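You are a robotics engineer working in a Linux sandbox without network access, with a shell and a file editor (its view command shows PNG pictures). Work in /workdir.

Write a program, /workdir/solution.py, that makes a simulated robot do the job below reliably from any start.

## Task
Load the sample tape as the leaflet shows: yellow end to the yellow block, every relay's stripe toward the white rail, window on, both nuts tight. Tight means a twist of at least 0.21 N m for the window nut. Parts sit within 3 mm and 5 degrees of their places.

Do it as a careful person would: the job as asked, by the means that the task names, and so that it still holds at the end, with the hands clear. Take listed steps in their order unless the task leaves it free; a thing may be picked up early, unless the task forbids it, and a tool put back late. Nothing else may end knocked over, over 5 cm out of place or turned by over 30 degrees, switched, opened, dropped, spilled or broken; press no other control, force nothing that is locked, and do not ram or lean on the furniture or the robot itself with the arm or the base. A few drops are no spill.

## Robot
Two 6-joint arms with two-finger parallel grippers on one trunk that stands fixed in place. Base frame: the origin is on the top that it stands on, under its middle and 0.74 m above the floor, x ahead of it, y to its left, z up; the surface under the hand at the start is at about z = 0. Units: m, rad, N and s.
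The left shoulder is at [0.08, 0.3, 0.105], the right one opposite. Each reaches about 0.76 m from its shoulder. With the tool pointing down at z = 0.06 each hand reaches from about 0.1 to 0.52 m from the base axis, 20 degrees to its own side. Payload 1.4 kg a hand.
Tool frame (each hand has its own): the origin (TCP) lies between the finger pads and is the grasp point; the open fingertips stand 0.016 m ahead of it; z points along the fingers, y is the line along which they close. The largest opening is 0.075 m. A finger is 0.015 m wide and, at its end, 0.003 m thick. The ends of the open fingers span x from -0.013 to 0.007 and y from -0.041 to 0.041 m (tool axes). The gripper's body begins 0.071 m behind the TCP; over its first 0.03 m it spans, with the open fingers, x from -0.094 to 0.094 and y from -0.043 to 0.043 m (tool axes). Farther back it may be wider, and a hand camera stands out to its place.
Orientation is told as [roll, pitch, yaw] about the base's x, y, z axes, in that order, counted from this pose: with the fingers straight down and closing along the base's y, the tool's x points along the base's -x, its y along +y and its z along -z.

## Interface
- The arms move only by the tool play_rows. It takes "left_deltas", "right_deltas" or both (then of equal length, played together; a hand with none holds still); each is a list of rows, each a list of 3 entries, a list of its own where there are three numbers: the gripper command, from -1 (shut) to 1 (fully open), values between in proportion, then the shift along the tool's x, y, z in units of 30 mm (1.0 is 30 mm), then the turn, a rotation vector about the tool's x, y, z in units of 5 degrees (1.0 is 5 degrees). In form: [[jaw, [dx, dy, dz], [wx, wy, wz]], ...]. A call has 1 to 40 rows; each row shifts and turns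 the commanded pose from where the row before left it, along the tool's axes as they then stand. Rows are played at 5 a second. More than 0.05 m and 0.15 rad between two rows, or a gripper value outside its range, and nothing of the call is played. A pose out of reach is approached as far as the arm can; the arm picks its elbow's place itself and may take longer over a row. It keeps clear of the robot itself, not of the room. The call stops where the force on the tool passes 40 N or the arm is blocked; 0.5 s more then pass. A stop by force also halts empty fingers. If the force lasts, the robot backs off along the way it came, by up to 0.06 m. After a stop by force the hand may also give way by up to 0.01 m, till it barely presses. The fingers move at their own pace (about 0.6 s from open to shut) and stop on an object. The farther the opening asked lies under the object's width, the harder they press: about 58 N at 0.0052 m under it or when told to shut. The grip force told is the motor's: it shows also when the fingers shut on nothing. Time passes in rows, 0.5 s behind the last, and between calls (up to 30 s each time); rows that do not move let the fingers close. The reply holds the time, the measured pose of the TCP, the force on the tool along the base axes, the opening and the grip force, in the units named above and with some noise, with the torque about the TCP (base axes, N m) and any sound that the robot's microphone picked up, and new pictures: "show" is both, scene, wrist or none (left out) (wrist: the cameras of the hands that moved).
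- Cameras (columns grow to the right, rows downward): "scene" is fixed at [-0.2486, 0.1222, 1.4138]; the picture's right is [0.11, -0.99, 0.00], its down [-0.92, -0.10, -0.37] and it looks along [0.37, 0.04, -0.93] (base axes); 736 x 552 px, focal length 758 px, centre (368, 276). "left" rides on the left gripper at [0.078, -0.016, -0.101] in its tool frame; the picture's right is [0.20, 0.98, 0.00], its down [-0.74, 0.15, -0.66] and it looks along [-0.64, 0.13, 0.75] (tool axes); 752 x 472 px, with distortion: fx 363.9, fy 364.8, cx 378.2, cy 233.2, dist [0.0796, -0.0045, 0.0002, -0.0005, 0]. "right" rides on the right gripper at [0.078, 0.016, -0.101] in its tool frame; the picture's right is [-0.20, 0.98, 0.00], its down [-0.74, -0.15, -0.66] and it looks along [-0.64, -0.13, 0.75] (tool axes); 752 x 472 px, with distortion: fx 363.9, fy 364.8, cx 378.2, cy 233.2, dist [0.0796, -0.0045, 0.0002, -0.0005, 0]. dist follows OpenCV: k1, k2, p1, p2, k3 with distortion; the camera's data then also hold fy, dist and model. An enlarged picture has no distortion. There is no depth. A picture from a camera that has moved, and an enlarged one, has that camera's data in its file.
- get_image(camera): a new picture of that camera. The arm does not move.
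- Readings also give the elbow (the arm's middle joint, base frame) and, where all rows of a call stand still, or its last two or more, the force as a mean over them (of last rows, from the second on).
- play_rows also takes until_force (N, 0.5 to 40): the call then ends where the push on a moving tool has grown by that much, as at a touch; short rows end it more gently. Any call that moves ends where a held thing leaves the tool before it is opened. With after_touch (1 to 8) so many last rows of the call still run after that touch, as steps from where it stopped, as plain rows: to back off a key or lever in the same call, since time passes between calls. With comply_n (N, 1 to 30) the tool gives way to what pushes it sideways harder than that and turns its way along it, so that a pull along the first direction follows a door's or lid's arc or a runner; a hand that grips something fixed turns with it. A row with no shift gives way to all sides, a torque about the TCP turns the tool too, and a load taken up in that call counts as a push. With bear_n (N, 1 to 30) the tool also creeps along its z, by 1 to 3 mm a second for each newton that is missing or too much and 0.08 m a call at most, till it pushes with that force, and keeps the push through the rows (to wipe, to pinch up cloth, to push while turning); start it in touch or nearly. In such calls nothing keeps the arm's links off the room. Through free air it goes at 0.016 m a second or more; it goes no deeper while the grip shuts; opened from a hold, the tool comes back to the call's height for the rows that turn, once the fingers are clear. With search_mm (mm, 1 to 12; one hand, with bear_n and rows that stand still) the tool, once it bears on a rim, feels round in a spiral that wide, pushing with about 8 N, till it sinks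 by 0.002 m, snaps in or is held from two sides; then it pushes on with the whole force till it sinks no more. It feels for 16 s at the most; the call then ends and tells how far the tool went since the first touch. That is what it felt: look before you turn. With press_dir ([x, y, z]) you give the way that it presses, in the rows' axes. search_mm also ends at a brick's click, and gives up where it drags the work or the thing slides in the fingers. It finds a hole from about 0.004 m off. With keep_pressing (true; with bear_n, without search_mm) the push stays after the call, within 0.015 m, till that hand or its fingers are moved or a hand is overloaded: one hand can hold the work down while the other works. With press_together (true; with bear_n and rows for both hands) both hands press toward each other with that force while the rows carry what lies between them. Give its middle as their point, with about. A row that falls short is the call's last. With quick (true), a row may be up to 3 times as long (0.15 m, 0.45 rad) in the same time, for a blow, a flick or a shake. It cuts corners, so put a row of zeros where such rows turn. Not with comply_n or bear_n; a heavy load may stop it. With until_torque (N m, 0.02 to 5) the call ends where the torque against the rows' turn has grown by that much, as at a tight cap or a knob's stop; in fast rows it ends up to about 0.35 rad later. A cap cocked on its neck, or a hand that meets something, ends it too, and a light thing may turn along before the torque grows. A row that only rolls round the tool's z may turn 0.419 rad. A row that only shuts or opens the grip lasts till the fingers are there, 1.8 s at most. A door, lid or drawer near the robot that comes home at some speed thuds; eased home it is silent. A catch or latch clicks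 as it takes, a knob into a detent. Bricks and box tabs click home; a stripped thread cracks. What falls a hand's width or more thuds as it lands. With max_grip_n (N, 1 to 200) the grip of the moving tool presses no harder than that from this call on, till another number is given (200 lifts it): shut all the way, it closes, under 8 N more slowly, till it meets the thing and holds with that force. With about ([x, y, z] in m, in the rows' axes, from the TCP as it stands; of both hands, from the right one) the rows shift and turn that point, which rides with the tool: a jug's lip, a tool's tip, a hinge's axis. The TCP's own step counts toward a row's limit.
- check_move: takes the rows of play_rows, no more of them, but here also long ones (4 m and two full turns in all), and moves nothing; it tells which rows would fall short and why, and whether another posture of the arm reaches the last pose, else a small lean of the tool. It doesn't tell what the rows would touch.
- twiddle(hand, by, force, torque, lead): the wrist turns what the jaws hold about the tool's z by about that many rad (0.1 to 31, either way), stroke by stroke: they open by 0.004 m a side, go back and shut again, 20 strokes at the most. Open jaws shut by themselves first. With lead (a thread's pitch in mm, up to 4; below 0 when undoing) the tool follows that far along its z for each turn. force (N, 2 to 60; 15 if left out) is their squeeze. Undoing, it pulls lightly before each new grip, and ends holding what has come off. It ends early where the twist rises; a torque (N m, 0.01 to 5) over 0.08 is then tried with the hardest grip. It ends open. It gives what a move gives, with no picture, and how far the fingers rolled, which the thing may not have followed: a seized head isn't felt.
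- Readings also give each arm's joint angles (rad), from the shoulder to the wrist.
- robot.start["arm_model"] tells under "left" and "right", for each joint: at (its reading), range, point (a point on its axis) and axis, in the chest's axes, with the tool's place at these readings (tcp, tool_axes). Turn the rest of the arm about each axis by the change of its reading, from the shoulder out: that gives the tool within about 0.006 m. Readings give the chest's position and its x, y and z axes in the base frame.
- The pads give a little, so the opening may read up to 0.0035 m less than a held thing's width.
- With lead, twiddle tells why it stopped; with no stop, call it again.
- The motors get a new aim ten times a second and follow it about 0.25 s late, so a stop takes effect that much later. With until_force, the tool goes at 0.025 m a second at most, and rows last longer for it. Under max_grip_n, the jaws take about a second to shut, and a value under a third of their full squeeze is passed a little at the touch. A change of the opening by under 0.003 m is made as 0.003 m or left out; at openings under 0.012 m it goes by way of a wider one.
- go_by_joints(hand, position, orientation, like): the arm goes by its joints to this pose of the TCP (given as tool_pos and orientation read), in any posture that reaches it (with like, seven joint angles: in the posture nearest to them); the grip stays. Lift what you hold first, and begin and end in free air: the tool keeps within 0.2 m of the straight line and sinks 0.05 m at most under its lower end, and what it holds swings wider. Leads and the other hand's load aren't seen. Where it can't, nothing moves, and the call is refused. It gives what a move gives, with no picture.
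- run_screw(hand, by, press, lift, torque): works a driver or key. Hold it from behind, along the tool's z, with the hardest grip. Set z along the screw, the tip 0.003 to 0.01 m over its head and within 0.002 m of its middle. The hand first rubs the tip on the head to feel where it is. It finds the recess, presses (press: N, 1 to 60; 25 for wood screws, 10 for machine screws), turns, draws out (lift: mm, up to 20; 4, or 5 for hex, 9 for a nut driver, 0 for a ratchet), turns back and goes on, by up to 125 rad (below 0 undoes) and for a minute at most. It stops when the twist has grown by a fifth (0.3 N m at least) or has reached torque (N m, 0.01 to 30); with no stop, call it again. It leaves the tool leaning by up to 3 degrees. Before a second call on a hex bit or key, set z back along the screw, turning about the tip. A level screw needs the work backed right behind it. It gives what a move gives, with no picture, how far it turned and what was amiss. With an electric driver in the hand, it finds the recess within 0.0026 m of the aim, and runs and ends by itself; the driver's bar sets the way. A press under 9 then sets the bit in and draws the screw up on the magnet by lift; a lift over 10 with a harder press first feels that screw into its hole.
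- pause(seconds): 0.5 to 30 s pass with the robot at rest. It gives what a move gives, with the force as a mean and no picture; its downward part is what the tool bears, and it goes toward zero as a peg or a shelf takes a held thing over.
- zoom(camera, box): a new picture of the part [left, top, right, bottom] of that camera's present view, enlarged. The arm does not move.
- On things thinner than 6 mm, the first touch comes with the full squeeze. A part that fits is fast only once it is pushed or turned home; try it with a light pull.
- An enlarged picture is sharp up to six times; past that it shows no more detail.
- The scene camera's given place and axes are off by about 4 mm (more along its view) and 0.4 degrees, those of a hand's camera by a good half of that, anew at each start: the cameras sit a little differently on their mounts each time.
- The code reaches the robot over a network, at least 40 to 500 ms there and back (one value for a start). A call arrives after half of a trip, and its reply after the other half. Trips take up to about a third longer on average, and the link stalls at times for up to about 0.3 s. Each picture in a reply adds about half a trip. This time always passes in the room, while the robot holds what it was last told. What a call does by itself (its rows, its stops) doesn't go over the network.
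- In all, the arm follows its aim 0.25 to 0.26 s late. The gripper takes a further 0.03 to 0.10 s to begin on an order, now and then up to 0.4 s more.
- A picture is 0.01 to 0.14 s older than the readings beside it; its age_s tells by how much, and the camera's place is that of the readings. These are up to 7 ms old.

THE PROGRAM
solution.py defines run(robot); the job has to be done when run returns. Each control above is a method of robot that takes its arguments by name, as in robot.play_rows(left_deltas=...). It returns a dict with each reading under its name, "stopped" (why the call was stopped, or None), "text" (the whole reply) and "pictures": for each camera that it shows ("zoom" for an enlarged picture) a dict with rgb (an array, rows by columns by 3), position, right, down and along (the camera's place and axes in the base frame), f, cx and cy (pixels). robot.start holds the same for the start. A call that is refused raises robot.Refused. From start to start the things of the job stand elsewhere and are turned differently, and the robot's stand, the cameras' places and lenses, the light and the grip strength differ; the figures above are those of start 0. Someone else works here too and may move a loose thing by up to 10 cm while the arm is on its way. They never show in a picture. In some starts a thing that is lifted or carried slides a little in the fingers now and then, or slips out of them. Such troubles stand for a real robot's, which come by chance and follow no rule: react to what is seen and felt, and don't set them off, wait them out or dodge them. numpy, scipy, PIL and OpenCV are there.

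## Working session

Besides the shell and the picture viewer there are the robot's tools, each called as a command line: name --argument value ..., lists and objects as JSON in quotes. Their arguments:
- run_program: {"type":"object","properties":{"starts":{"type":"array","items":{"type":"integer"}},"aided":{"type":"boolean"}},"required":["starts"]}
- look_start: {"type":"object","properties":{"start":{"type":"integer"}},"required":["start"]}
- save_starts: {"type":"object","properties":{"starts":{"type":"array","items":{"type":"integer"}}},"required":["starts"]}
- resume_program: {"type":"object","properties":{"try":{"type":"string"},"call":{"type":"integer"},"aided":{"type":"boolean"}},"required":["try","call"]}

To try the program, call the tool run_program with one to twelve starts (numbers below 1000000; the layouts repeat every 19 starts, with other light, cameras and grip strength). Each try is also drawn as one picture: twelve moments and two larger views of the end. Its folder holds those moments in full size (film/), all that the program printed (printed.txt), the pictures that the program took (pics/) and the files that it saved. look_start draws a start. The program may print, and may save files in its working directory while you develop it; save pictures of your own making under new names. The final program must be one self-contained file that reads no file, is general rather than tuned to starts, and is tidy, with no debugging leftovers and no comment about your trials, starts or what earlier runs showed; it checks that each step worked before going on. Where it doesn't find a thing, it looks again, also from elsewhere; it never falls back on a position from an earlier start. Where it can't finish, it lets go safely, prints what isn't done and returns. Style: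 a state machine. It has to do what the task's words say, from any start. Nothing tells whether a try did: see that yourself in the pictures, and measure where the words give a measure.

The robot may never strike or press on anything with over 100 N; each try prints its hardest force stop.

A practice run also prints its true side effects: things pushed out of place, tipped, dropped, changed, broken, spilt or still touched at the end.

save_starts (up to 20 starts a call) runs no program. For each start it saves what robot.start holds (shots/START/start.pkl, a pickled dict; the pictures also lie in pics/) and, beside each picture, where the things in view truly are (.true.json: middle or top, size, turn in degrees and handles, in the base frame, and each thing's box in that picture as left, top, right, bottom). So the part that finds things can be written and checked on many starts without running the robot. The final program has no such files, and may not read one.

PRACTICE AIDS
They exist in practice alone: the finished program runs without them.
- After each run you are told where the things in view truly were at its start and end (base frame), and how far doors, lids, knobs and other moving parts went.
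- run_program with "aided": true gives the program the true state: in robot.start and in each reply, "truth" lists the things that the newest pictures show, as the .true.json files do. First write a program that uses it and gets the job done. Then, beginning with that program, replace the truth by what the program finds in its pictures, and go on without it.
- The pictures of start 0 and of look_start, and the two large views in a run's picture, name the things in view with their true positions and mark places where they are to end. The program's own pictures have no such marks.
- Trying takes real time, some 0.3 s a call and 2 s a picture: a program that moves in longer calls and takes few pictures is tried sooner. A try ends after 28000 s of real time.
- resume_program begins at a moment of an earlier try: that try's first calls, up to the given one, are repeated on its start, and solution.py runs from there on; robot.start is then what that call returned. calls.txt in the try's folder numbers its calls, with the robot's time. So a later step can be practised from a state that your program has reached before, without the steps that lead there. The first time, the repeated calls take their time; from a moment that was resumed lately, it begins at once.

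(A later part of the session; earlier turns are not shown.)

run_program --starts '[0,12,2,10,3,5]' --aided true

```text
start 0: the program ran to its end; ended at 303 s after 205 calls; force stops 0; side effects: none; picture: runs/017_start0/film.png
truly, at the start (base frame, m): tape jig middle [0.289, 0.244, 0.029], turned -88.0 degrees; carrier strip middle [0.194, 0.507, 0.017], turned -171.0 degrees; relay middle [0.452, 0.246, 0.009], turned 6.0 degrees; relay middle [0.462, 0.1, 0.009], turned 103.0 degrees; relay middle [0.409, -0.258, 0.009], turned -9.0 degrees; relay middle [0.297, -0.176, 0.017], turned -4.0 degrees; relay middle [0.224, 0.07, 0.014], turned -2.0 degrees; relay middle [0.363, -0.042, 0.017], turned -94.0 degrees; relay middle [0.365, -0.108, 0.017], turned -166.0 degrees; relay middle [0.471, -0.015, 0.017], turned 173.0 degrees; jig window middle [0.261, 0.612, 0.021], turned 7.0 degrees; window nut middle [0.464, 0.193, 0.009], turned 117.0 degrees; window nut middle [0.291, -0.296, 0.009], turned -154.0 degrees; leaflet middle [0.607, 0.222, 0.133], turned -91.0 degrees; relay kit board middle [0.354, -0.075, 0.004], turned -88.0 degrees; window kit board middle [0.351, 0.543, 0.004], turned -88.0 degrees
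truly, at the end (base frame, m): tape jig middle [0.289, 0.244, 0.029], turned -88.0 degrees; carrier strip middle [0.289, 0.244, 0.027], turned -88.0 degrees; relay middle [0.287, 0.327, 0.027], turned -89.0 degrees; relay middle [0.289, 0.28, 0.027], turned -90.0 degrees; relay middle [0.409, -0.258, 0.009], turned -9.0 degrees; relay middle [0.297, -0.176, 0.017], turned -4.0 degrees; relay middle [0.287, 0.304, 0.027], turned -89.0 degrees; relay middle [0.363, -0.042, 0.017], turned -94.0 degrees; relay middle [0.365, -0.108, 0.017], turned -166.0 degrees; relay middle [0.471, -0.015, 0.017], turned 173.0 degrees; jig window middle [0.261, 0.612, 0.021], turned 7.0 degrees; window nut middle [0.464, 0.193, 0.009], turned 117.0 degrees; window nut middle [0.291, -0.296, 0.009], turned -154.0 degrees; window kit board middle [0.351, 0.543, 0.004], turned -88.0 degrees; leaflet middle [0.607, 0.222, 0.133], turned -91.0 degrees; relay kit board middle [0.354, -0.075, 0.004], turned -88.0 degrees
Trying again after this: relay 3 does not sit in its place
Trying again after this: no hand can take the relay
Trying again after this: no hand can take the relay
Not done: relay 3, relay 4, relay 5, relay 6, relay 7, relay 8, the window, the nut at the yellow block, the nut at the black block.

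start 12: the program ran to its end; ended at 225 s after 137 calls; force stops 0; side effects: none; picture: runs/017_start12/film.png
truly, at the start (base frame, m): tape jig middle [0.319, 0.144, 0.029], turned -91.0 degrees; carrier strip middle [0.239, 0.466, 0.019], turned -13.0 degrees; relay middle [0.199, 0.018, 0.009], turned 146.0 degrees; relay middle [0.238, -0.133, 0.017], turned -53.0 degrees; relay middle [0.412, -0.315, 0.017], turned -164.0 degrees; relay middle [0.285, -0.279, 0.017], turned -6.0 degrees; relay middle [0.421, 0.016, 0.009], turned 169.0 degrees; relay middle [0.355, -0.147, 0.017], turned -96.0 degrees; relay middle [0.355, -0.213, 0.017], turned -168.0 degrees; relay middle [0.623, -0.185, 0.009], turned 149.0 degrees; jig window middle [0.434, 0.331, 0.021], turned -85.0 degrees; window nut middle [0.532, -0.169, 0.009], turned -69.0 degrees; window nut middle [0.178, -0.149, 0.009], turned -4.0 degrees; relay kit board middle [0.345, -0.18, 0.004], turned -90.0 degrees; window kit board middle [0.346, 0.448, 0.004], turned -90.0 degrees; leaflet middle [0.598, 0.165, 0.133], turned -87.0 degrees
truly, at the end (base frame, m): tape jig middle [0.319, 0.144, 0.029], turned -91.0 degrees; carrier strip middle [0.319, 0.144, 0.027], turned -91.0 degrees; relay middle [0.199, 0.018, 0.009], turned 146.0 degrees; relay middle [0.238, -0.133, 0.017], turned -53.0 degrees; relay middle [0.412, -0.315, 0.017], turned -164.0 degrees; relay middle [0.285, -0.279, 0.017], turned -6.0 degrees; relay middle [0.321, 0.228, 0.027], turned -91.0 degrees; relay middle [0.623, -0.185, 0.009], turned 149.0 degrees; jig window middle [0.434, 0.331, 0.021], turned -85.0 degrees; window nut middle [0.532, -0.169, 0.009], turned -69.0 degrees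; window nut middle [0.178, -0.149, 0.009], turned -4.0 degrees; window kit board middle [0.346, 0.448, 0.004], turned -90.0 degrees; relay kit board middle [0.345, -0.18, 0.004], turned -90.0 degrees; leaflet middle [0.598, 0.165, 0.133], turned -87.0 degrees; anti-static t-shirt middle [0.602, 0.573, 0.044], its own corners (two of the hem, then the upper outer ends) [[0.508, 0.564, 0.004], [0.613, 0.592, 0.002], [0.521, 0.443, 0.012], [0.532, 0.632, 0.001]], the middle of its top edge [0.712, 0.54, 0.005], 12% lying open
Trying again after this: relay 1 does not sit in its place
Trying again after this: no hand can take the relay
Trying again after this: no hand can take the relay
Not done: relay 1, relay 2, relay 3, relay 4, relay 5, relay 6, relay 7, relay 8, the window, the nut at the yellow block, the nut at the black block.

start 2: the program ran to its end; ended at 1795 s after 1007 calls; force stops 0; side effects: none; picture: runs/017_start2/film.png
truly, at the start (base frame, m): tape jig middle [0.29, 0.13, 0.029], turned -90.0 degrees; carrier strip middle [0.173, 0.416, 0.011], turned -81.0 degrees; relay middle [0.205, 0.115, 0.009], turned 68.0 degrees; relay middle [0.553, -0.238, 0.009], turned -26.0 degrees; relay middle [0.192, -0.248, 0.008], turned 40.0 degrees; relay middle [0.285, -0.279, 0.017], turned -6.0 degrees; relay middle [0.21, -0.018, 0.008], turned 85.0 degrees; relay middle [0.355, -0.147, 0.017], turned -96.0 degrees; relay middle [0.355, -0.213, 0.017], turned -168.0 degrees; relay middle [0.407, -0.305, 0.017], turned -134.0 degrees; jig window middle [0.389, 0.445, 0.021], turned -87.0 degrees; window nut middle [0.14, -0.135, 0.009], turned -60.0 degrees; window nut middle [0.297, -0.156, 0.017], turned -46.0 degrees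; relay kit board middle [0.345, -0.18, 0.004], turned -90.0 degrees; window kit board middle [0.324, 0.465, 0.004], turned -77.0 degrees; leaflet middle [0.596, 0.118, 0.133], turned -90.0 degrees
truly, at the end (base frame, m): tape jig middle [0.29, 0.13, 0.029], turned -90.0 degrees; carrier strip middle [0.29, 0.131, 0.027], turned -90.0 degrees; relay middle [0.291, 0.214, 0.027], turned -90.0 degrees; relay middle [0.29, 0.047, 0.027], turned -90.0 degrees; relay middle [0.29, 0.118, 0.027], turned -90.0 degrees; relay middle [0.29, 0.095, 0.027], turned -90.0 degrees; relay middle [0.29, 0.19, 0.027], turned -90.0 degrees; relay middle [0.29, 0.166, 0.027], turned -90.0 degrees; relay middle [0.291, 0.142, 0.027], turned -90.0 degrees; relay middle [0.29, 0.07, 0.027], turned -90.0 degrees; jig window middle [0.29, 0.13, 0.05], turned -90.0 degrees; window nut middle [0.289, 0.008, 0.051], turned -44.0 degrees; window nut middle [0.29, 0.252, 0.051], turned -118.0 degrees; window kit board middle [0.324, 0.465, 0.004], turned -77.0 degrees; relay kit board middle [0.345, -0.18, 0.004], turned -90.0 degrees; anti-static t-shirt middle [0.602, 0.573, 0.044], its own corners (two of the hem, then the upper outer ends) [[0.508, 0.564, 0.004], [0.613, 0.592, 0.002], [0.521, 0.443, 0.012], [0.532, 0.632, 0.001]], the middle of its top edge [0.712, 0.54, 0.005], 12% lying open
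Trying again after this: relay 8 does not go into its place
Trying again after this: the nut at the black block does not sit in its place
Trying again after this: the nut at the black block does not sit in its place
Trying again after this: the nut at the black block does not go into its place
The tape is loaded, the window is on and both nuts are tight.

start 10: the program ran to its end; ended at 265 s after 142 calls; force stops 0; side effects: none; picture: runs/017_start10/film.png
truly, at the start (base frame, m): tape jig middle [0.262, -0.129, 0.029], turned -91.0 degrees; carrier strip middle [0.155, 0.073, 0.017], turned 171.0 degrees; relay middle [0.397, -0.266, 0.009], turned -97.0 degrees; relay middle [0.327, -0.548, 0.017], turned -135.0 degrees; relay middle [0.432, -0.336, 0.008], turned -109.0 degrees; relay middle [0.225, -0.531, 0.017], turned -4.0 degrees; relay middle [0.402, -0.133, 0.009], turned -89.0 degrees; relay middle [0.291, -0.397, 0.017], turned -94.0 degrees; relay middle [0.293, -0.463, 0.017], turned -166.0 degrees; relay middle [0.168, -0.62, 0.009], turned -78.0 degrees; jig window middle [0.388, 0.26, 0.021], turned -91.0 degrees; window nut middle [0.072, -0.588, 0.009], turned 87.0 degrees; window nut middle [0.142, -0.426, 0.01], turned -147.0 degrees; anti-static t-shirt middle [0.552, 0.323, 0.044], its own corners (two of the hem, then the upper outer ends) [[0.458, 0.314, 0.004], [0.563, 0.342, 0.002], [0.471, 0.193, 0.012], [0.482, 0.382, 0.001]], the middle of its top edge [0.662, 0.29, 0.005], 12% lying open; window kit board middle [0.304, 0.178, 0.004], turned -90.0 degrees; relay kit board middle [0.282, -0.43, 0.004], turned -88.0 degrees
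truly, at the end (base frame, m): tape jig middle [0.262, -0.129, 0.029], turned -91.0 degrees; carrier strip middle [0.262, -0.129, 0.027], turned -91.0 degrees; relay middle [0.397, -0.266, 0.009], turned -97.0 degrees; relay middle [0.327, -0.548, 0.017], turned -135.0 degrees; relay middle [0.432, -0.336, 0.008], turned -109.0 degrees; relay middle [0.225, -0.531, 0.017], turned -4.0 degrees; relay middle [0.263, -0.045, 0.027], turned -90.0 degrees; relay middle [0.291, -0.397, 0.017], turned -94.0 degrees; relay middle [0.293, -0.463, 0.017], turned -166.0 degrees; relay middle [0.168, -0.62, 0.009], turned -78.0 degrees; jig window middle [0.388, 0.26, 0.021], turned -91.0 degrees; window nut middle [0.072, -0.588, 0.009], turned 87.0 degrees; window nut middle [0.142, -0.426, 0.01], turned -147.0 degrees; relay kit board middle [0.282, -0.43, 0.004], turned -88.0 degrees; window kit board middle [0.304, 0.178, 0.004], turned -90.0 degrees; anti-static t-shirt middle [0.552, 0.323, 0.044], its own corners (two of the hem, then the upper outer ends) [[0.458, 0.314, 0.004], [0.563, 0.342, 0.002], [0.471, 0.193, 0.012], [0.482, 0.382, 0.001]], the middle of its top edge [0.662, 0.29, 0.005], 12% lying open
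truly, parts that move: heat sealer arm turns from 0 (shut) to 22 (open) degrees: -0 at the start, -0 to -0 on the way, -0 at the end
Trying again after this: relay 1 does not sit in its place
Trying again after this: right arm: out of reach
Trying again after this: no hand can take the relay
Not done: relay 1, relay 2, relay 3, relay 4, relay 5, relay 6, relay 7, relay 8, the window, the nut at the yellow block, the nut at the black block.

start 3: the program ran to its end; ended at 625 s after 384 calls; force stops 0; side effects: none; picture: runs/017_start3/film.png
truly, at the start (base frame, m): tape jig middle [0.262, 0.131, 0.029], turned -108.0 degrees; carrier strip middle [0.434, 0.533, 0.019], turned -97.0 degrees; relay middle [0.384, 0.251, 0.009], turned -75.0 degrees; relay middle [0.189, -0.231, 0.013], turned 88.0 degrees; relay middle [0.474, -0.166, 0.013], turned -122.0 degrees; relay middle [0.385, -0.082, 0.017], turned 120.0 degrees; relay middle [0.342, -0.143, 0.017], turned -98.0 degrees; relay middle [0.34, -0.209, 0.017], turned -170.0 degrees; relay middle [0.209, -0.124, 0.017], turned -90.0 degrees; jig window middle [0.187, 0.464, 0.018], turned 85.0 degrees; window nut middle [0.462, 0.084, 0.009], turned -47.0 degrees; window nut middle [0.248, -0.323, 0.012], turned 100.0 degrees; relay kit board middle [0.331, -0.175, 0.004], turned -92.0 degrees; window kit board middle [0.341, 0.474, 0.004], turned -88.0 degrees; leaflet middle [0.605, 0.097, 0.133], turned -90.0 degrees; anti-static t-shirt middle [0.602, 0.573, 0.044], its own corners (two of the hem, then the upper outer ends) [[0.508, 0.564, 0.004], [0.613, 0.592, 0.002], [0.521, 0.443, 0.012], [0.532, 0.632, 0.001]], the middle of its top edge [0.712, 0.54, 0.005],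 12% lying open
truly, at the end (base frame, m): tape jig middle [0.262, 0.131, 0.029], turned -108.0 degrees; carrier strip middle [0.263, 0.131, 0.027], turned -108.0 degrees; relay middle [0.289, 0.212, 0.027], turned -108.0 degrees; relay middle [0.244, 0.074, 0.027], turned -107.0 degrees; relay middle [0.251, 0.097, 0.027], turned -108.0 degrees; relay middle [0.267, -0.272, 0.017], turned -8.0 degrees; relay middle [0.282, 0.189, 0.027], turned -108.0 degrees; relay middle [0.266, 0.142, 0.027], turned -108.0 degrees; relay middle [0.259, 0.119, 0.027], turned -108.0 degrees; relay middle [0.273, 0.166, 0.027], turned -108.0 degrees; jig window middle [0.187, 0.464, 0.018], turned 85.0 degrees; window nut middle [0.462, 0.084, 0.009], turned -47.0 degrees; window nut middle [0.248, -0.323, 0.012], turned 100.0 degrees; window kit board middle [0.341, 0.474, 0.004], turned -88.0 degrees; relay kit board middle [0.331, -0.175, 0.004], turned -92.0 degrees; anti-static t-shirt middle [0.602, 0.573, 0.044], its own corners (two of the hem, then the upper outer ends) [[0.508, 0.564, 0.004], [0.613, 0.592, 0.002], [0.521, 0.443, 0.012], [0.532, 0.632, 0.001]], the middle of its top edge [0.712, 0.54, 0.005], 12% lying open
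Trying again after this: relay 7 does not sit in its place
Trying again after this: left arm: out of reach
Trying again after this: no hand can take the relay
Not done: relay 7, relay 8, the window, the nut at the yellow block, the nut at the black block.

start 5: the program ran to its end; ended at 1267 s after 791 calls; force stops 0; side effects: none; picture: runs/017_start5/film.png
truly, at the start (base frame, m): tape jig middle [0.28, 0.239, 0.029], turned -91.0 degrees; carrier strip middle [0.281, 0.516, 0.019], turned -107.0 degrees; relay middle [0.25, 0.059, 0.017], turned -93.0 degrees; relay middle [0.175, -0.208, 0.013], turned 73.0 degrees; relay middle [0.493, -0.209, 0.009], turned -26.0 degrees; relay middle [0.259, -0.178, 0.017], turned -9.0 degrees; relay middle [0.379, 0.18, 0.009], turned -95.0 degrees; relay middle [0.337, -0.05, 0.017], turned -99.0 degrees; relay middle [0.333, -0.116, 0.017], turned -171.0 degrees; relay middle [0.467, -0.034, 0.014], turned -54.0 degrees; jig window middle [0.424, 0.59, 0.021], turned -105.0 degrees; window nut middle [0.407, -0.236, 0.013], turned 159.0 degrees; window nut middle [0.335, -0.171, 0.017], turned -43.0 degrees; leaflet middle [0.604, 0.244, 0.133], turned -90.0 degrees; relay kit board middle [0.325, -0.083, 0.004], turned -93.0 degrees; window kit board middle [0.346, 0.542, 0.004], turned -91.0 degrees
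truly, at the end (base frame, m): tape jig middle [0.28, 0.239, 0.029], turned -91.0 degrees; carrier strip middle [0.28, 0.24, 0.027], turned -91.0 degrees; relay middle [0.281, 0.3, 0.027], turned -91.0 degrees; relay middle [0.279, 0.18, 0.027], turned -92.0 degrees; relay middle [0.279, 0.156, 0.027], turned -91.0 degrees; relay middle [0.28, 0.204, 0.027], turned -90.0 degrees; relay middle [0.28, 0.323, 0.027], turned -91.0 degrees; relay middle [0.281, 0.275, 0.027], turned -91.0 degrees; relay middle [0.28, 0.227, 0.027], turned -89.0 degrees; relay middle [0.28, 0.251, 0.027], turned -91.0 degrees; jig window middle [0.279, 0.24, 0.05], turned -91.0 degrees; window nut middle [0.278, 0.117, 0.051], turned 143.0 degrees; window kit board middle [0.346, 0.542, 0.004], turned -91.0 degrees; leaflet middle [0.604, 0.244, 0.133], turned -90.0 degrees; relay kit board middle [0.325, -0.083, 0.004], turned -93.0 degrees
The tape is loaded, the window is on and both nuts are tight.
```

```bash
cd /workdir; cat build.sh; wc -l src/*.py; cat src/job.py
```

```text
#!/bin/bash
cd /workdir/src; cat kin.py vis.py parts.py hand.py rec.py arm.py plan.py $(ls hunt.py 2>/dev/null) job.py devlog.py dev.py "$@" > ../solution.py; python -m pyflakes ../solution.py 2>/dev/null; python -c "import ast;ast.parse(open('../solution.py').read())"
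  280 src/arm.py
   84 src/dev.py
   29 src/devlog.py
   31 src/exp1.py
   35 src/exp2.py
   29 src/exp3.py
   40 src/exp4.py
   36 src/exp5.py
   72 src/exp6.py
   42 src/exp_arm.py
   52 src/hand.py
  353 src/job.py
  151 src/kin.py
  139 src/parts.py
   99 src/plan.py
  102 src/rec.py
  277 src/vis.py
    5 src/x1.py
    2 src/x2.py
   46 src/x3.py
 1904 total


# ---------------------------------------------------------------- the job

PATIENCE = 80                      # states that one step of the leaflet may take
TOUCH = 3.0                        # N
SNUG, TIGHT, ENOUGH = 0.2, 0.45, 0.3   # N m as read at the wrist, whose friction adds up to 0.09 to the nut's twist


class Job:
    """The state machine: each state is a method that returns the next one."""

    def __init__(self, robot):
        self.robot, self.room = robot, Room()
        self.arms = [Arm(robot, side, self.room) for side in ("left", "right")]
        self.jig = Thing(JIG, np.eye(4))
        self.seats = leaflet_steps(self.jig)
        self.arm = self.seat = self.thing = self.plan = None
        self.patience, self.mishaps, self.spoiled, self.eyes = PATIENCE, 0, [], []

    def run(self, state):
        while state and self.patience:
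            self.patience -= 1
            LOG("state", name=state.__name__)
            try:
                state = state()
            except Trouble as trouble:
                LOG("trouble", text=str(trouble))
                print("Trying again after this:", trouble)
                state = self.recover
        self.retire()

    # ---- helpers

    def use(self, arm):
        """One arm works at a time while the other is parked."""
        if self.arm not in (None, arm):
            self.arm.travel(PARKED)
        self.arm = arm

    def loose(self, kind):
        seated = [seat.thing for seat in self.seats]
        return [thing for thing in self.room.things if thing.kind is kind and thing not in seated]

    def beside(self, thing):
        """The things near a thing that may hide parts of it."""
        return [other for other in self.room.things[1:] if other is not thing
                and length(other.place - thing.place) < (other.kind.size + thing.kind.size) / 2 + 0.04]

    def view(self, place, distances):
        """Brings an empty hand's camera to a clear view of a place, from another side than lately."""
        for arm in sorted(self.arms, key=lambda arm: length(place - arm.kin.base) - 0.1 * (arm is self.arm)):
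            arm.jaw = FULL_OPENING
            T, q, flat = arm.viewpoints(place, distances)
            if len(q):
                eyes = carry(T, arm.mount[:3, 3])
                cost = 2 * np.abs(flat - 27 * DEG) + 0.4 * np.abs(q - arm.q).max(1) + 4 * length(eyes - place)
                best = np.argmin(cost + sum(np.exp(-length(eyes - eye) / 0.06) for eye in self.eyes[-4:]))
                self.eyes.append(eyes[best])
                self.use(arm)
                return arm.travel(q[best])
        raise Trouble("there is no clear view of %s" % place.round(2))

    def view_thing(self):
        self.view(self.thing.place, (0.19, 0.23, 0.28) if self.thing.kind.small else (0.26, 0.33))

    def close_up(self):
        if self.arm.held:
            self.thing.pose = self.arm.pose @ self.arm.in_hand
        return self.arm.look(self.thing.place, 0.09 if self.thing.kind.small else 0.3)

    def feel(self, picture):
        """Finds how the held thing sits in the fingers, where it may have slid or swung."""
        arm, thing = self.arm, self.thing
        options = dict(others=self.beside(thing), lit=False, slack=(3 * MM, MM, 3 * MM, DEG, 3 * DEG, DEG), axes=arm.in_hand[:3, :3])
        guesses = picture.tool @ spin(EY, DEG * np.array([0, -5, 5, -11, 11, -18, 18]), PAD) @ arm.in_hand
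        fit = refine(picture, thing.kind, guesses[0], 1.5, **options)
        if fit.score < 0.88 * thing.score:
            fit = best_fit(picture, thing.kind, [fit.pose] + [slid(picture, thing.kind, guess, 8) for guess in guesses], 3, **options)
        LOG("fit", kind=thing.kind.name, pose=fit.pose, score=fit.score, step="held", off=twist(inverse(picture.tool) @ fit.pose @ self.plan.grip), others=[(o.kind.name, o.pose) for o in self.beside(thing)])
        if fit.score < thing.kind.belief - 0.1:
            raise Trouble("the %s is not seen in the fingers" % thing.kind.name)
        thing.pose, thing.score, arm.in_hand = fit.pose, fit.score, inverse(picture.tool) @ fit.pose

    def let_go(self):
        arm = self.arm
        self.thing.pose = arm.pose @ arm.in_hand
        arm.fingers(arm.opening + 0.012)
        arm.held = None
        arm.rise()

    def place_jig(self, pose):
        """Moves the jig, and what is seated in it, to where it was seen."""
        for seat in self.seats:
            if seat.thing:
                seat.thing.pose = pose @ inverse(self.jig.pose) @ seat.thing.pose
        self.jig.pose = pose

    def find_jig(self):
        """Finds the jig, and the strip if a relay is to go into it, in the camera's whole view."""
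        picture, flat, others = self.arm.look(), levelled(self.jig.pose), self.beside(self.jig)
        guesses = [flat] + [slid(picture, JIG, flat @ spin(EZ, a * DEG), 11, others) for a in (0, -2, 2)]
        fit = best_fit(picture, JIG, guesses, 4, others, slack=[5 * MM] * 3 + [0.3 * DEG, 0.3 * DEG, 2 * DEG])
        LOG("fit", kind="jig", pose=fit.pose, score=fit.score, step="wide", others=[(o.kind.name, o.pose) for o in others])
        if fit.score < JIG.belief:
            raise Trouble("the jig is not where it was")
        self.place_jig(fit.pose)
        self.find_pockets(picture, MM)

    def find_pockets(self, picture, play):
        """Finds where the strip lies within the play that the jig gives it."""
        if self.thing.kind is RELAY:
            strip = self.seat.base
            slack = (play, play, 0.1 * MM, 0.05 * DEG, 0.05 * DEG, play / 0.15)
            fit = refine(picture, STRIP, strip.pose, 2 * play / MM, [self.thing], slack=slack)
            LOG("fit", kind="strip", pose=fit.pose, score=fit.score, step="pockets", off=twist(inverse(self.jig.pose) @ fit.pose), others=[("relay", self.thing.pose)])
            if fit.score > 0.3:
                strip.thing.pose = fit.pose

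    def over(self, height):
        """The tool's pose that has the held thing so high over its seat."""
        return self.seat.poses(height)[self.plan.twin] @ inverse(self.arm.in_hand)

    def sight(self, anchor):
        """Finds the held thing and its seat in one picture; returns how high over its place the thing's foot is at most."""
        picture = self.close_up()
        self.feel(picture)
        fit = refine(picture, JIG, anchor, 2, self.beside(self.jig), slack=(0.7 * MM, 0.7 * MM, 0.2 * MM, 0.06 * DEG, 0.06 * DEG, 0.2 * DEG))
        LOG("fit", kind="jig", pose=fit.pose, score=fit.score, step="site", off=twist(inverse(anchor) @ fit.pose), others=[(o.kind.name, o.pose) for o in self.beside(self.jig)])
        self.place_jig(fit.pose)
        self.find_pockets(picture, 0.5 * MM)
        LOG("miss", off=twist(inverse(self.seat.poses()[self.plan.twin]) @ self.thing.pose))
        return self.seat.misfit(self.thing.pose)[1]

    # ---- states: fetching a part

    def choose(self):
        """Takes up the leaflet's next step, with the part that is nearest to the jig."""
        seat = next((seat for seat in self.seats if not seat.done), None)
        if seat is not self.seat:
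            self.seat, self.patience, self.mishaps = seat, PATIENCE, 0
        if not seat:
            return None
        self.plan, self.spoiled = None, []
        self.thing = seat.thing or min(self.loose(seat.kind), key=lambda thing: length(thing.place - self.jig.place), default=None)
        return self.check if seat.thing else self.inspect if self.thing else self.survey

    def inspect(self):
        thing = self.thing
        self.view_thing()
        fit = recognise(self.close_up(), thing, self.beside(thing))
        LOG("fit", kind=thing.kind.name, pose=fit.pose, score=fit.score, step="inspect", others=[(o.kind.name, o.pose) for o in self.beside(thing)])
        if fit.score < thing.kind.belief:
            return self.search
        thing.pose = fit.pose
        return self.approach

    def approach(self):
        """Plans a grip, brings the hand before the thing and makes sure that it is still there."""
        thing = self.thing
        self.plan = plan = Plan(self.arms, thing, self.seat, self.spoiled)
        LOG("plan", side=plan.arm.side, choice=plan.choice, cost=plan.cost, rest=plan.rest)
        if np.isinf(plan.cost):
            raise Trouble("no hand can take the %s" % thing.kind.name)
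        self.use(plan.arm)
        plan.arm.jaw = plan.width + FINGER_ROOM
        plan.arm.travel(thing.pose @ plan.grip @ BACK_OFF)
        fit = recognise(self.close_up(), thing, self.beside(thing))
        LOG("fit", kind=thing.kind.name, pose=fit.pose, score=fit.score, step="approach", others=[(o.kind.name, o.pose) for o in self.beside(thing)])
        if fit.score < thing.kind.belief:
            self.spoiled.append(plan.choice)
            return self.inspect
        pose = min(fit.pose @ thing.kind.twins, key=lambda twin: apart(twin, thing.pose)[1])
        distance, angle = apart(pose, thing.pose)
        thing.pose = pose
        return self.grasp if distance < 0.012 and angle < 17 * DEG else self.approach

    def grasp(self):
        arm, thing, kind = self.arm, self.thing, self.thing.kind
        goal = thing.pose @ self.plan.grip
        arm.glide(goal @ shift(-0.018 * EZ))
        most = arm.push + 3 * TOUCH
        for back in (0.009, 0.003, 0, 0, 0):
            arm.follow(goal @ shift(-back * EZ))
            miss = arm.miss(goal)
            LOG("step", off=np.r_[miss[:3], 0, 0, miss[3]], push=arm.push)
            if arm.push > most:
                raise Trouble("the fingers meet something at the %s" % kind.name)
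            if not back and length(miss[:2]) < 1.5 * MM and miss[2] > -MM:
                break
        arm.fingers(0.0, max_grip_n=kind.force)
        arm.in_hand = inverse(arm.pose) @ thing.pose
        LOG("closed", opening=arm.opening, width=self.plan.width, off=twist(arm.in_hand @ self.plan.grip))
        if not -0.005 < arm.opening - self.plan.width < 0.003:
            raise Trouble("the %s is not between the fingers" % kind.name)
        arm.held, arm.in_hand[1, 3], thing.score = thing, 0, np.inf
        arm.rise()
        self.feel(self.close_up())
        return self.bring if self.plan.rest is None else self.set_down

    def set_down(self):
        """Puts the thing down on the table, to take it anew."""
        arm = self.arm
        goal = self.plan.rest @ self.plan.grip
        goal[2, 3] -= self.thing.kind.foot(goal @ arm.in_hand)
        arm.travel(LIFT @ goal)
        arm.glide(shift(0.016 * EZ) @ goal)
        arm.sink(shift(-0.005 * EZ) @ goal, arm.push + TOUCH)
        self.let_go()
        self.thing.pose, self.plan, self.spoiled = levelled(self.thing.pose), None, []
        return self.inspect

    # ---- states: seating a part

    def bring(self):
        """Carries the thing to the jig, and looks at that from beside the seat, where the thing does not hide it."""
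        arm, across = self.arm, self.jig.pose[:3, 1]
        above = self.over(max(self.seat.entry + 0.015, 0.07 - self.thing.kind.foot(self.seat.poses()[0])))
        across = across * np.sign(across @ rotate(above, arm.mount[:3, 3]))
        views = shift(np.outer((-0.05, 0.07, -0.03, 0), across)) @ above
        arm.travel(views[np.argmax(np.isfinite(arm.strain(views)) & (arm.spare(views) > 0.005))])
        self.feel(self.close_up())
        self.find_jig()
        return self.insert

    def insert(self):
        """Lowers the thing through the rim of its seat, rubbing it in if it catches there, and on as far as the fingers go."""
        arm, seat, anchor, size = self.arm, self.seat, self.jig.pose, self.thing.kind.size
        for _ in range(4):
            if np.isinf(arm.strain(self.over(seat.entry))):
                break
            arm.glide(self.over(seat.entry + 0.022))
            arm.glide(self.over(seat.entry + 0.012))
            most = arm.push + TOUCH
            arm.sink(self.over(seat.entry + 0.005), most + TOUCH)
            most = (most + arm.push + TOUCH) / 2
            self.sight(anchor)
            arm.sink(self.over(seat.entry + 0.0015), most, size)
            for radius in (4 * MM, 6 * MM, 8 * MM):
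                if arm.sink(self.over(seat.entry - 0.005), most):
                    break
                LOG("rub", radius=radius)
                arm.rub(radius)
            if self.sight(anchor) < seat.entry - 0.002:
                heights = seat.release + np.arange(0, 0.008, 0.0005)
                tips = carry(np.array([self.over(height) for height in heights])[:, None], hand_points(arm.opening)[0])
                arm.sink(self.over(heights[np.argmax(self.room.gap(tips, [self.thing]).min(1) > 0.5 * MM)]), most)
                LOG("miss", off=twist(inverse(self.seat.poses()[self.plan.twin]) @ arm.pose @ arm.in_hand))
                self.let_go()
                seat.thing, self.thing.pose = self.thing, seat.poses()[self.plan.twin]
                return self.check
        raise Trouble("%s does not go into its place" % seat.name)

    def check(self):
        """Looks whether the thing sits as it should; if not, it counts as loose again."""
        seat, thing = self.seat, self.thing
        high = 0.011 if thing.kind is NUT and not seat.tight else 0.003
        for _ in range(3):
            self.view_thing()
            self.find_jig()
            picture, others = self.close_up(), self.beside(thing)
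            guesses = [seat.poses(height)[0] for height in np.arange(0, high, 0.0035)]
            fit = best_fit(picture, thing.kind, guesses, 2.5, others, slack=[3 * MM] * 3 + [DEG, DEG, 3 * DEG])
            aside, height = seat.misfit(fit.pose)
            LOG("fit", kind=thing.kind.name, pose=fit.pose, score=fit.score, step="check", off=twist(inverse(seat.poses()[0]) @ fit.pose), others=[(o.kind.name, o.pose) for o in others])
            if fit.score > thing.kind.belief and aside < 0.0028 and height < high:
                seat.done = thing.kind is not NUT or seat.tight
                return self.choose if seat.done else self.tighten
        seat.thing, seat.tight = None, False
        raise Trouble("%s does not sit in its place" % seat.name)

    def stroke(self, arm):
        """The tool's poses for the longest clockwise turn that an arm can give the nut."""
        arm.jaw = NUT.widths[0] + FINGER_ROOM
        poses = self.seat.poses(0.002)[0] @ spin(EZ, np.arange(90) * -8 * DEG) @ frame(TOOL_DOWN) @ shift(-TIP[2] * EZ)
        fine = (arm.strain(poses) < 0.5) & (arm.strain(LIFT @ poses) < 0.55) & (arm.spare(poses, self.thing) > 0.003)
        return poses[max(np.split(np.arange(len(poses)), np.flatnonzero(~fine)), key=len)[1:]]

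    def tighten(self):
        """Turns the nut down in strokes until the twist rises, then on in small steps to its full twist."""
        arm, stroke = max(((arm, self.stroke(arm)) for arm in self.arms), key=lambda pair: len(pair[1]) + 8 * (pair[0] is self.arm))
        if len(stroke) < 6:
            raise Trouble("no hand can turn %s" % self.seat.name)
        self.use(arm)
        self.plan, aims, wide = None, arm.kin.tool(arm.joints(stroke)), arm.jaw
        arm.travel(LIFT @ stroke[0])
        snug, twists = False, []
        for left in range(500 // len(stroke), -1, -1):
            arm.glide(stroke[0])
            arm.follow(stroke[0])
            arm.fingers(0.0, max_grip_n=200)
            LOG("stroke", left=left, opening=arm.opening, off=np.r_[arm.miss(stroke[0])[:3], 0, 0, 0], n=len(stroke))
            if abs(arm.opening - NUT.widths[0]) > 0.005:
                raise Trouble("the nut is not between the fingers")
            if snug or not left:
                while len(twists) < 16 and np.mean(twists[-2:] or 0) < TIGHT:
                    arm.play([arm.aim @ spin(EZ, 1.5 * DEG)])
                    twists.append(arm.twist)
                LOG("pull", twists=np.round(twists, 2).tolist())
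                self.seat.tight = np.mean(twists[-2:]) > ENOUGH
                snug, twists = False, []
            else:
                snug = not arm.play(aims, until_torque=SNUG)
            arm.fingers(wide)
            if self.seat.tight:
                break
            here = np.argmin(length(arm.joints(stroke) - arm.q))
            arm.play(aims[here::-1][::2], quick=True)
        arm.rise()
        return self.check

    # ---- states: when something is amiss

    def recover(self):
        """Takes the hand out of the way, puts down what it still holds, and has the step taken up again."""
        arm = self.arm
        self.mishaps += 1
        if arm.held and arm.opening > self.plan.width / 2:
            return self.put_aside
        arm.fingers(min(max(arm.jaw, arm.opening + 0.012), FULL_OPENING))
        if arm.held:
            self.thing.pose = levelled(arm.pose @ arm.in_hand)
            self.thing.pose[2, 3] -= self.thing.kind.foot(self.thing.pose)
        lost, arm.held = arm.held, None
        if arm.pose[2, 3] < 0.11:
            arm.rise()
        if self.plan:
            self.spoiled.append(self.plan.choice)
        if not self.thing or self.mishaps % 3 == 0:
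            return self.survey
        return self.check if self.seat.thing else self.search if lost else self.inspect

    def put_aside(self):
        arm, (_, yaw, pitch) = self.arm, self.plan.choice
        if arm.pose[2, 3] < 0.11:
            arm.rise()
        rests = resting_poses(self.arms, self.thing)
        costs = efforts(arm, self.thing, rests)[:, yaw, pitch] + lean(rests)
        if not np.isfinite(costs).any():
            raise Trouble("there is no room to put the %s down" % self.thing.kind.name)
        self.plan.rest = rests[np.argmin(costs)]
        return self.set_down

    def retire(self):
        """Puts down what is still held, takes the hands clear and tells what is not done."""
        with suppress(Trouble):
            if self.arm.held:
                self.put_aside()()
        with suppress(Trouble):
            self.arm.fingers(FULL_OPENING)
            self.arm.travel(PARKED)
        undone = [seat.name for seat in self.seats if not seat.done]
        print("Not done: " + ", ".join(undone) + "." if undone else "The tape is loaded, the window is on and both nuts are tight.")
```

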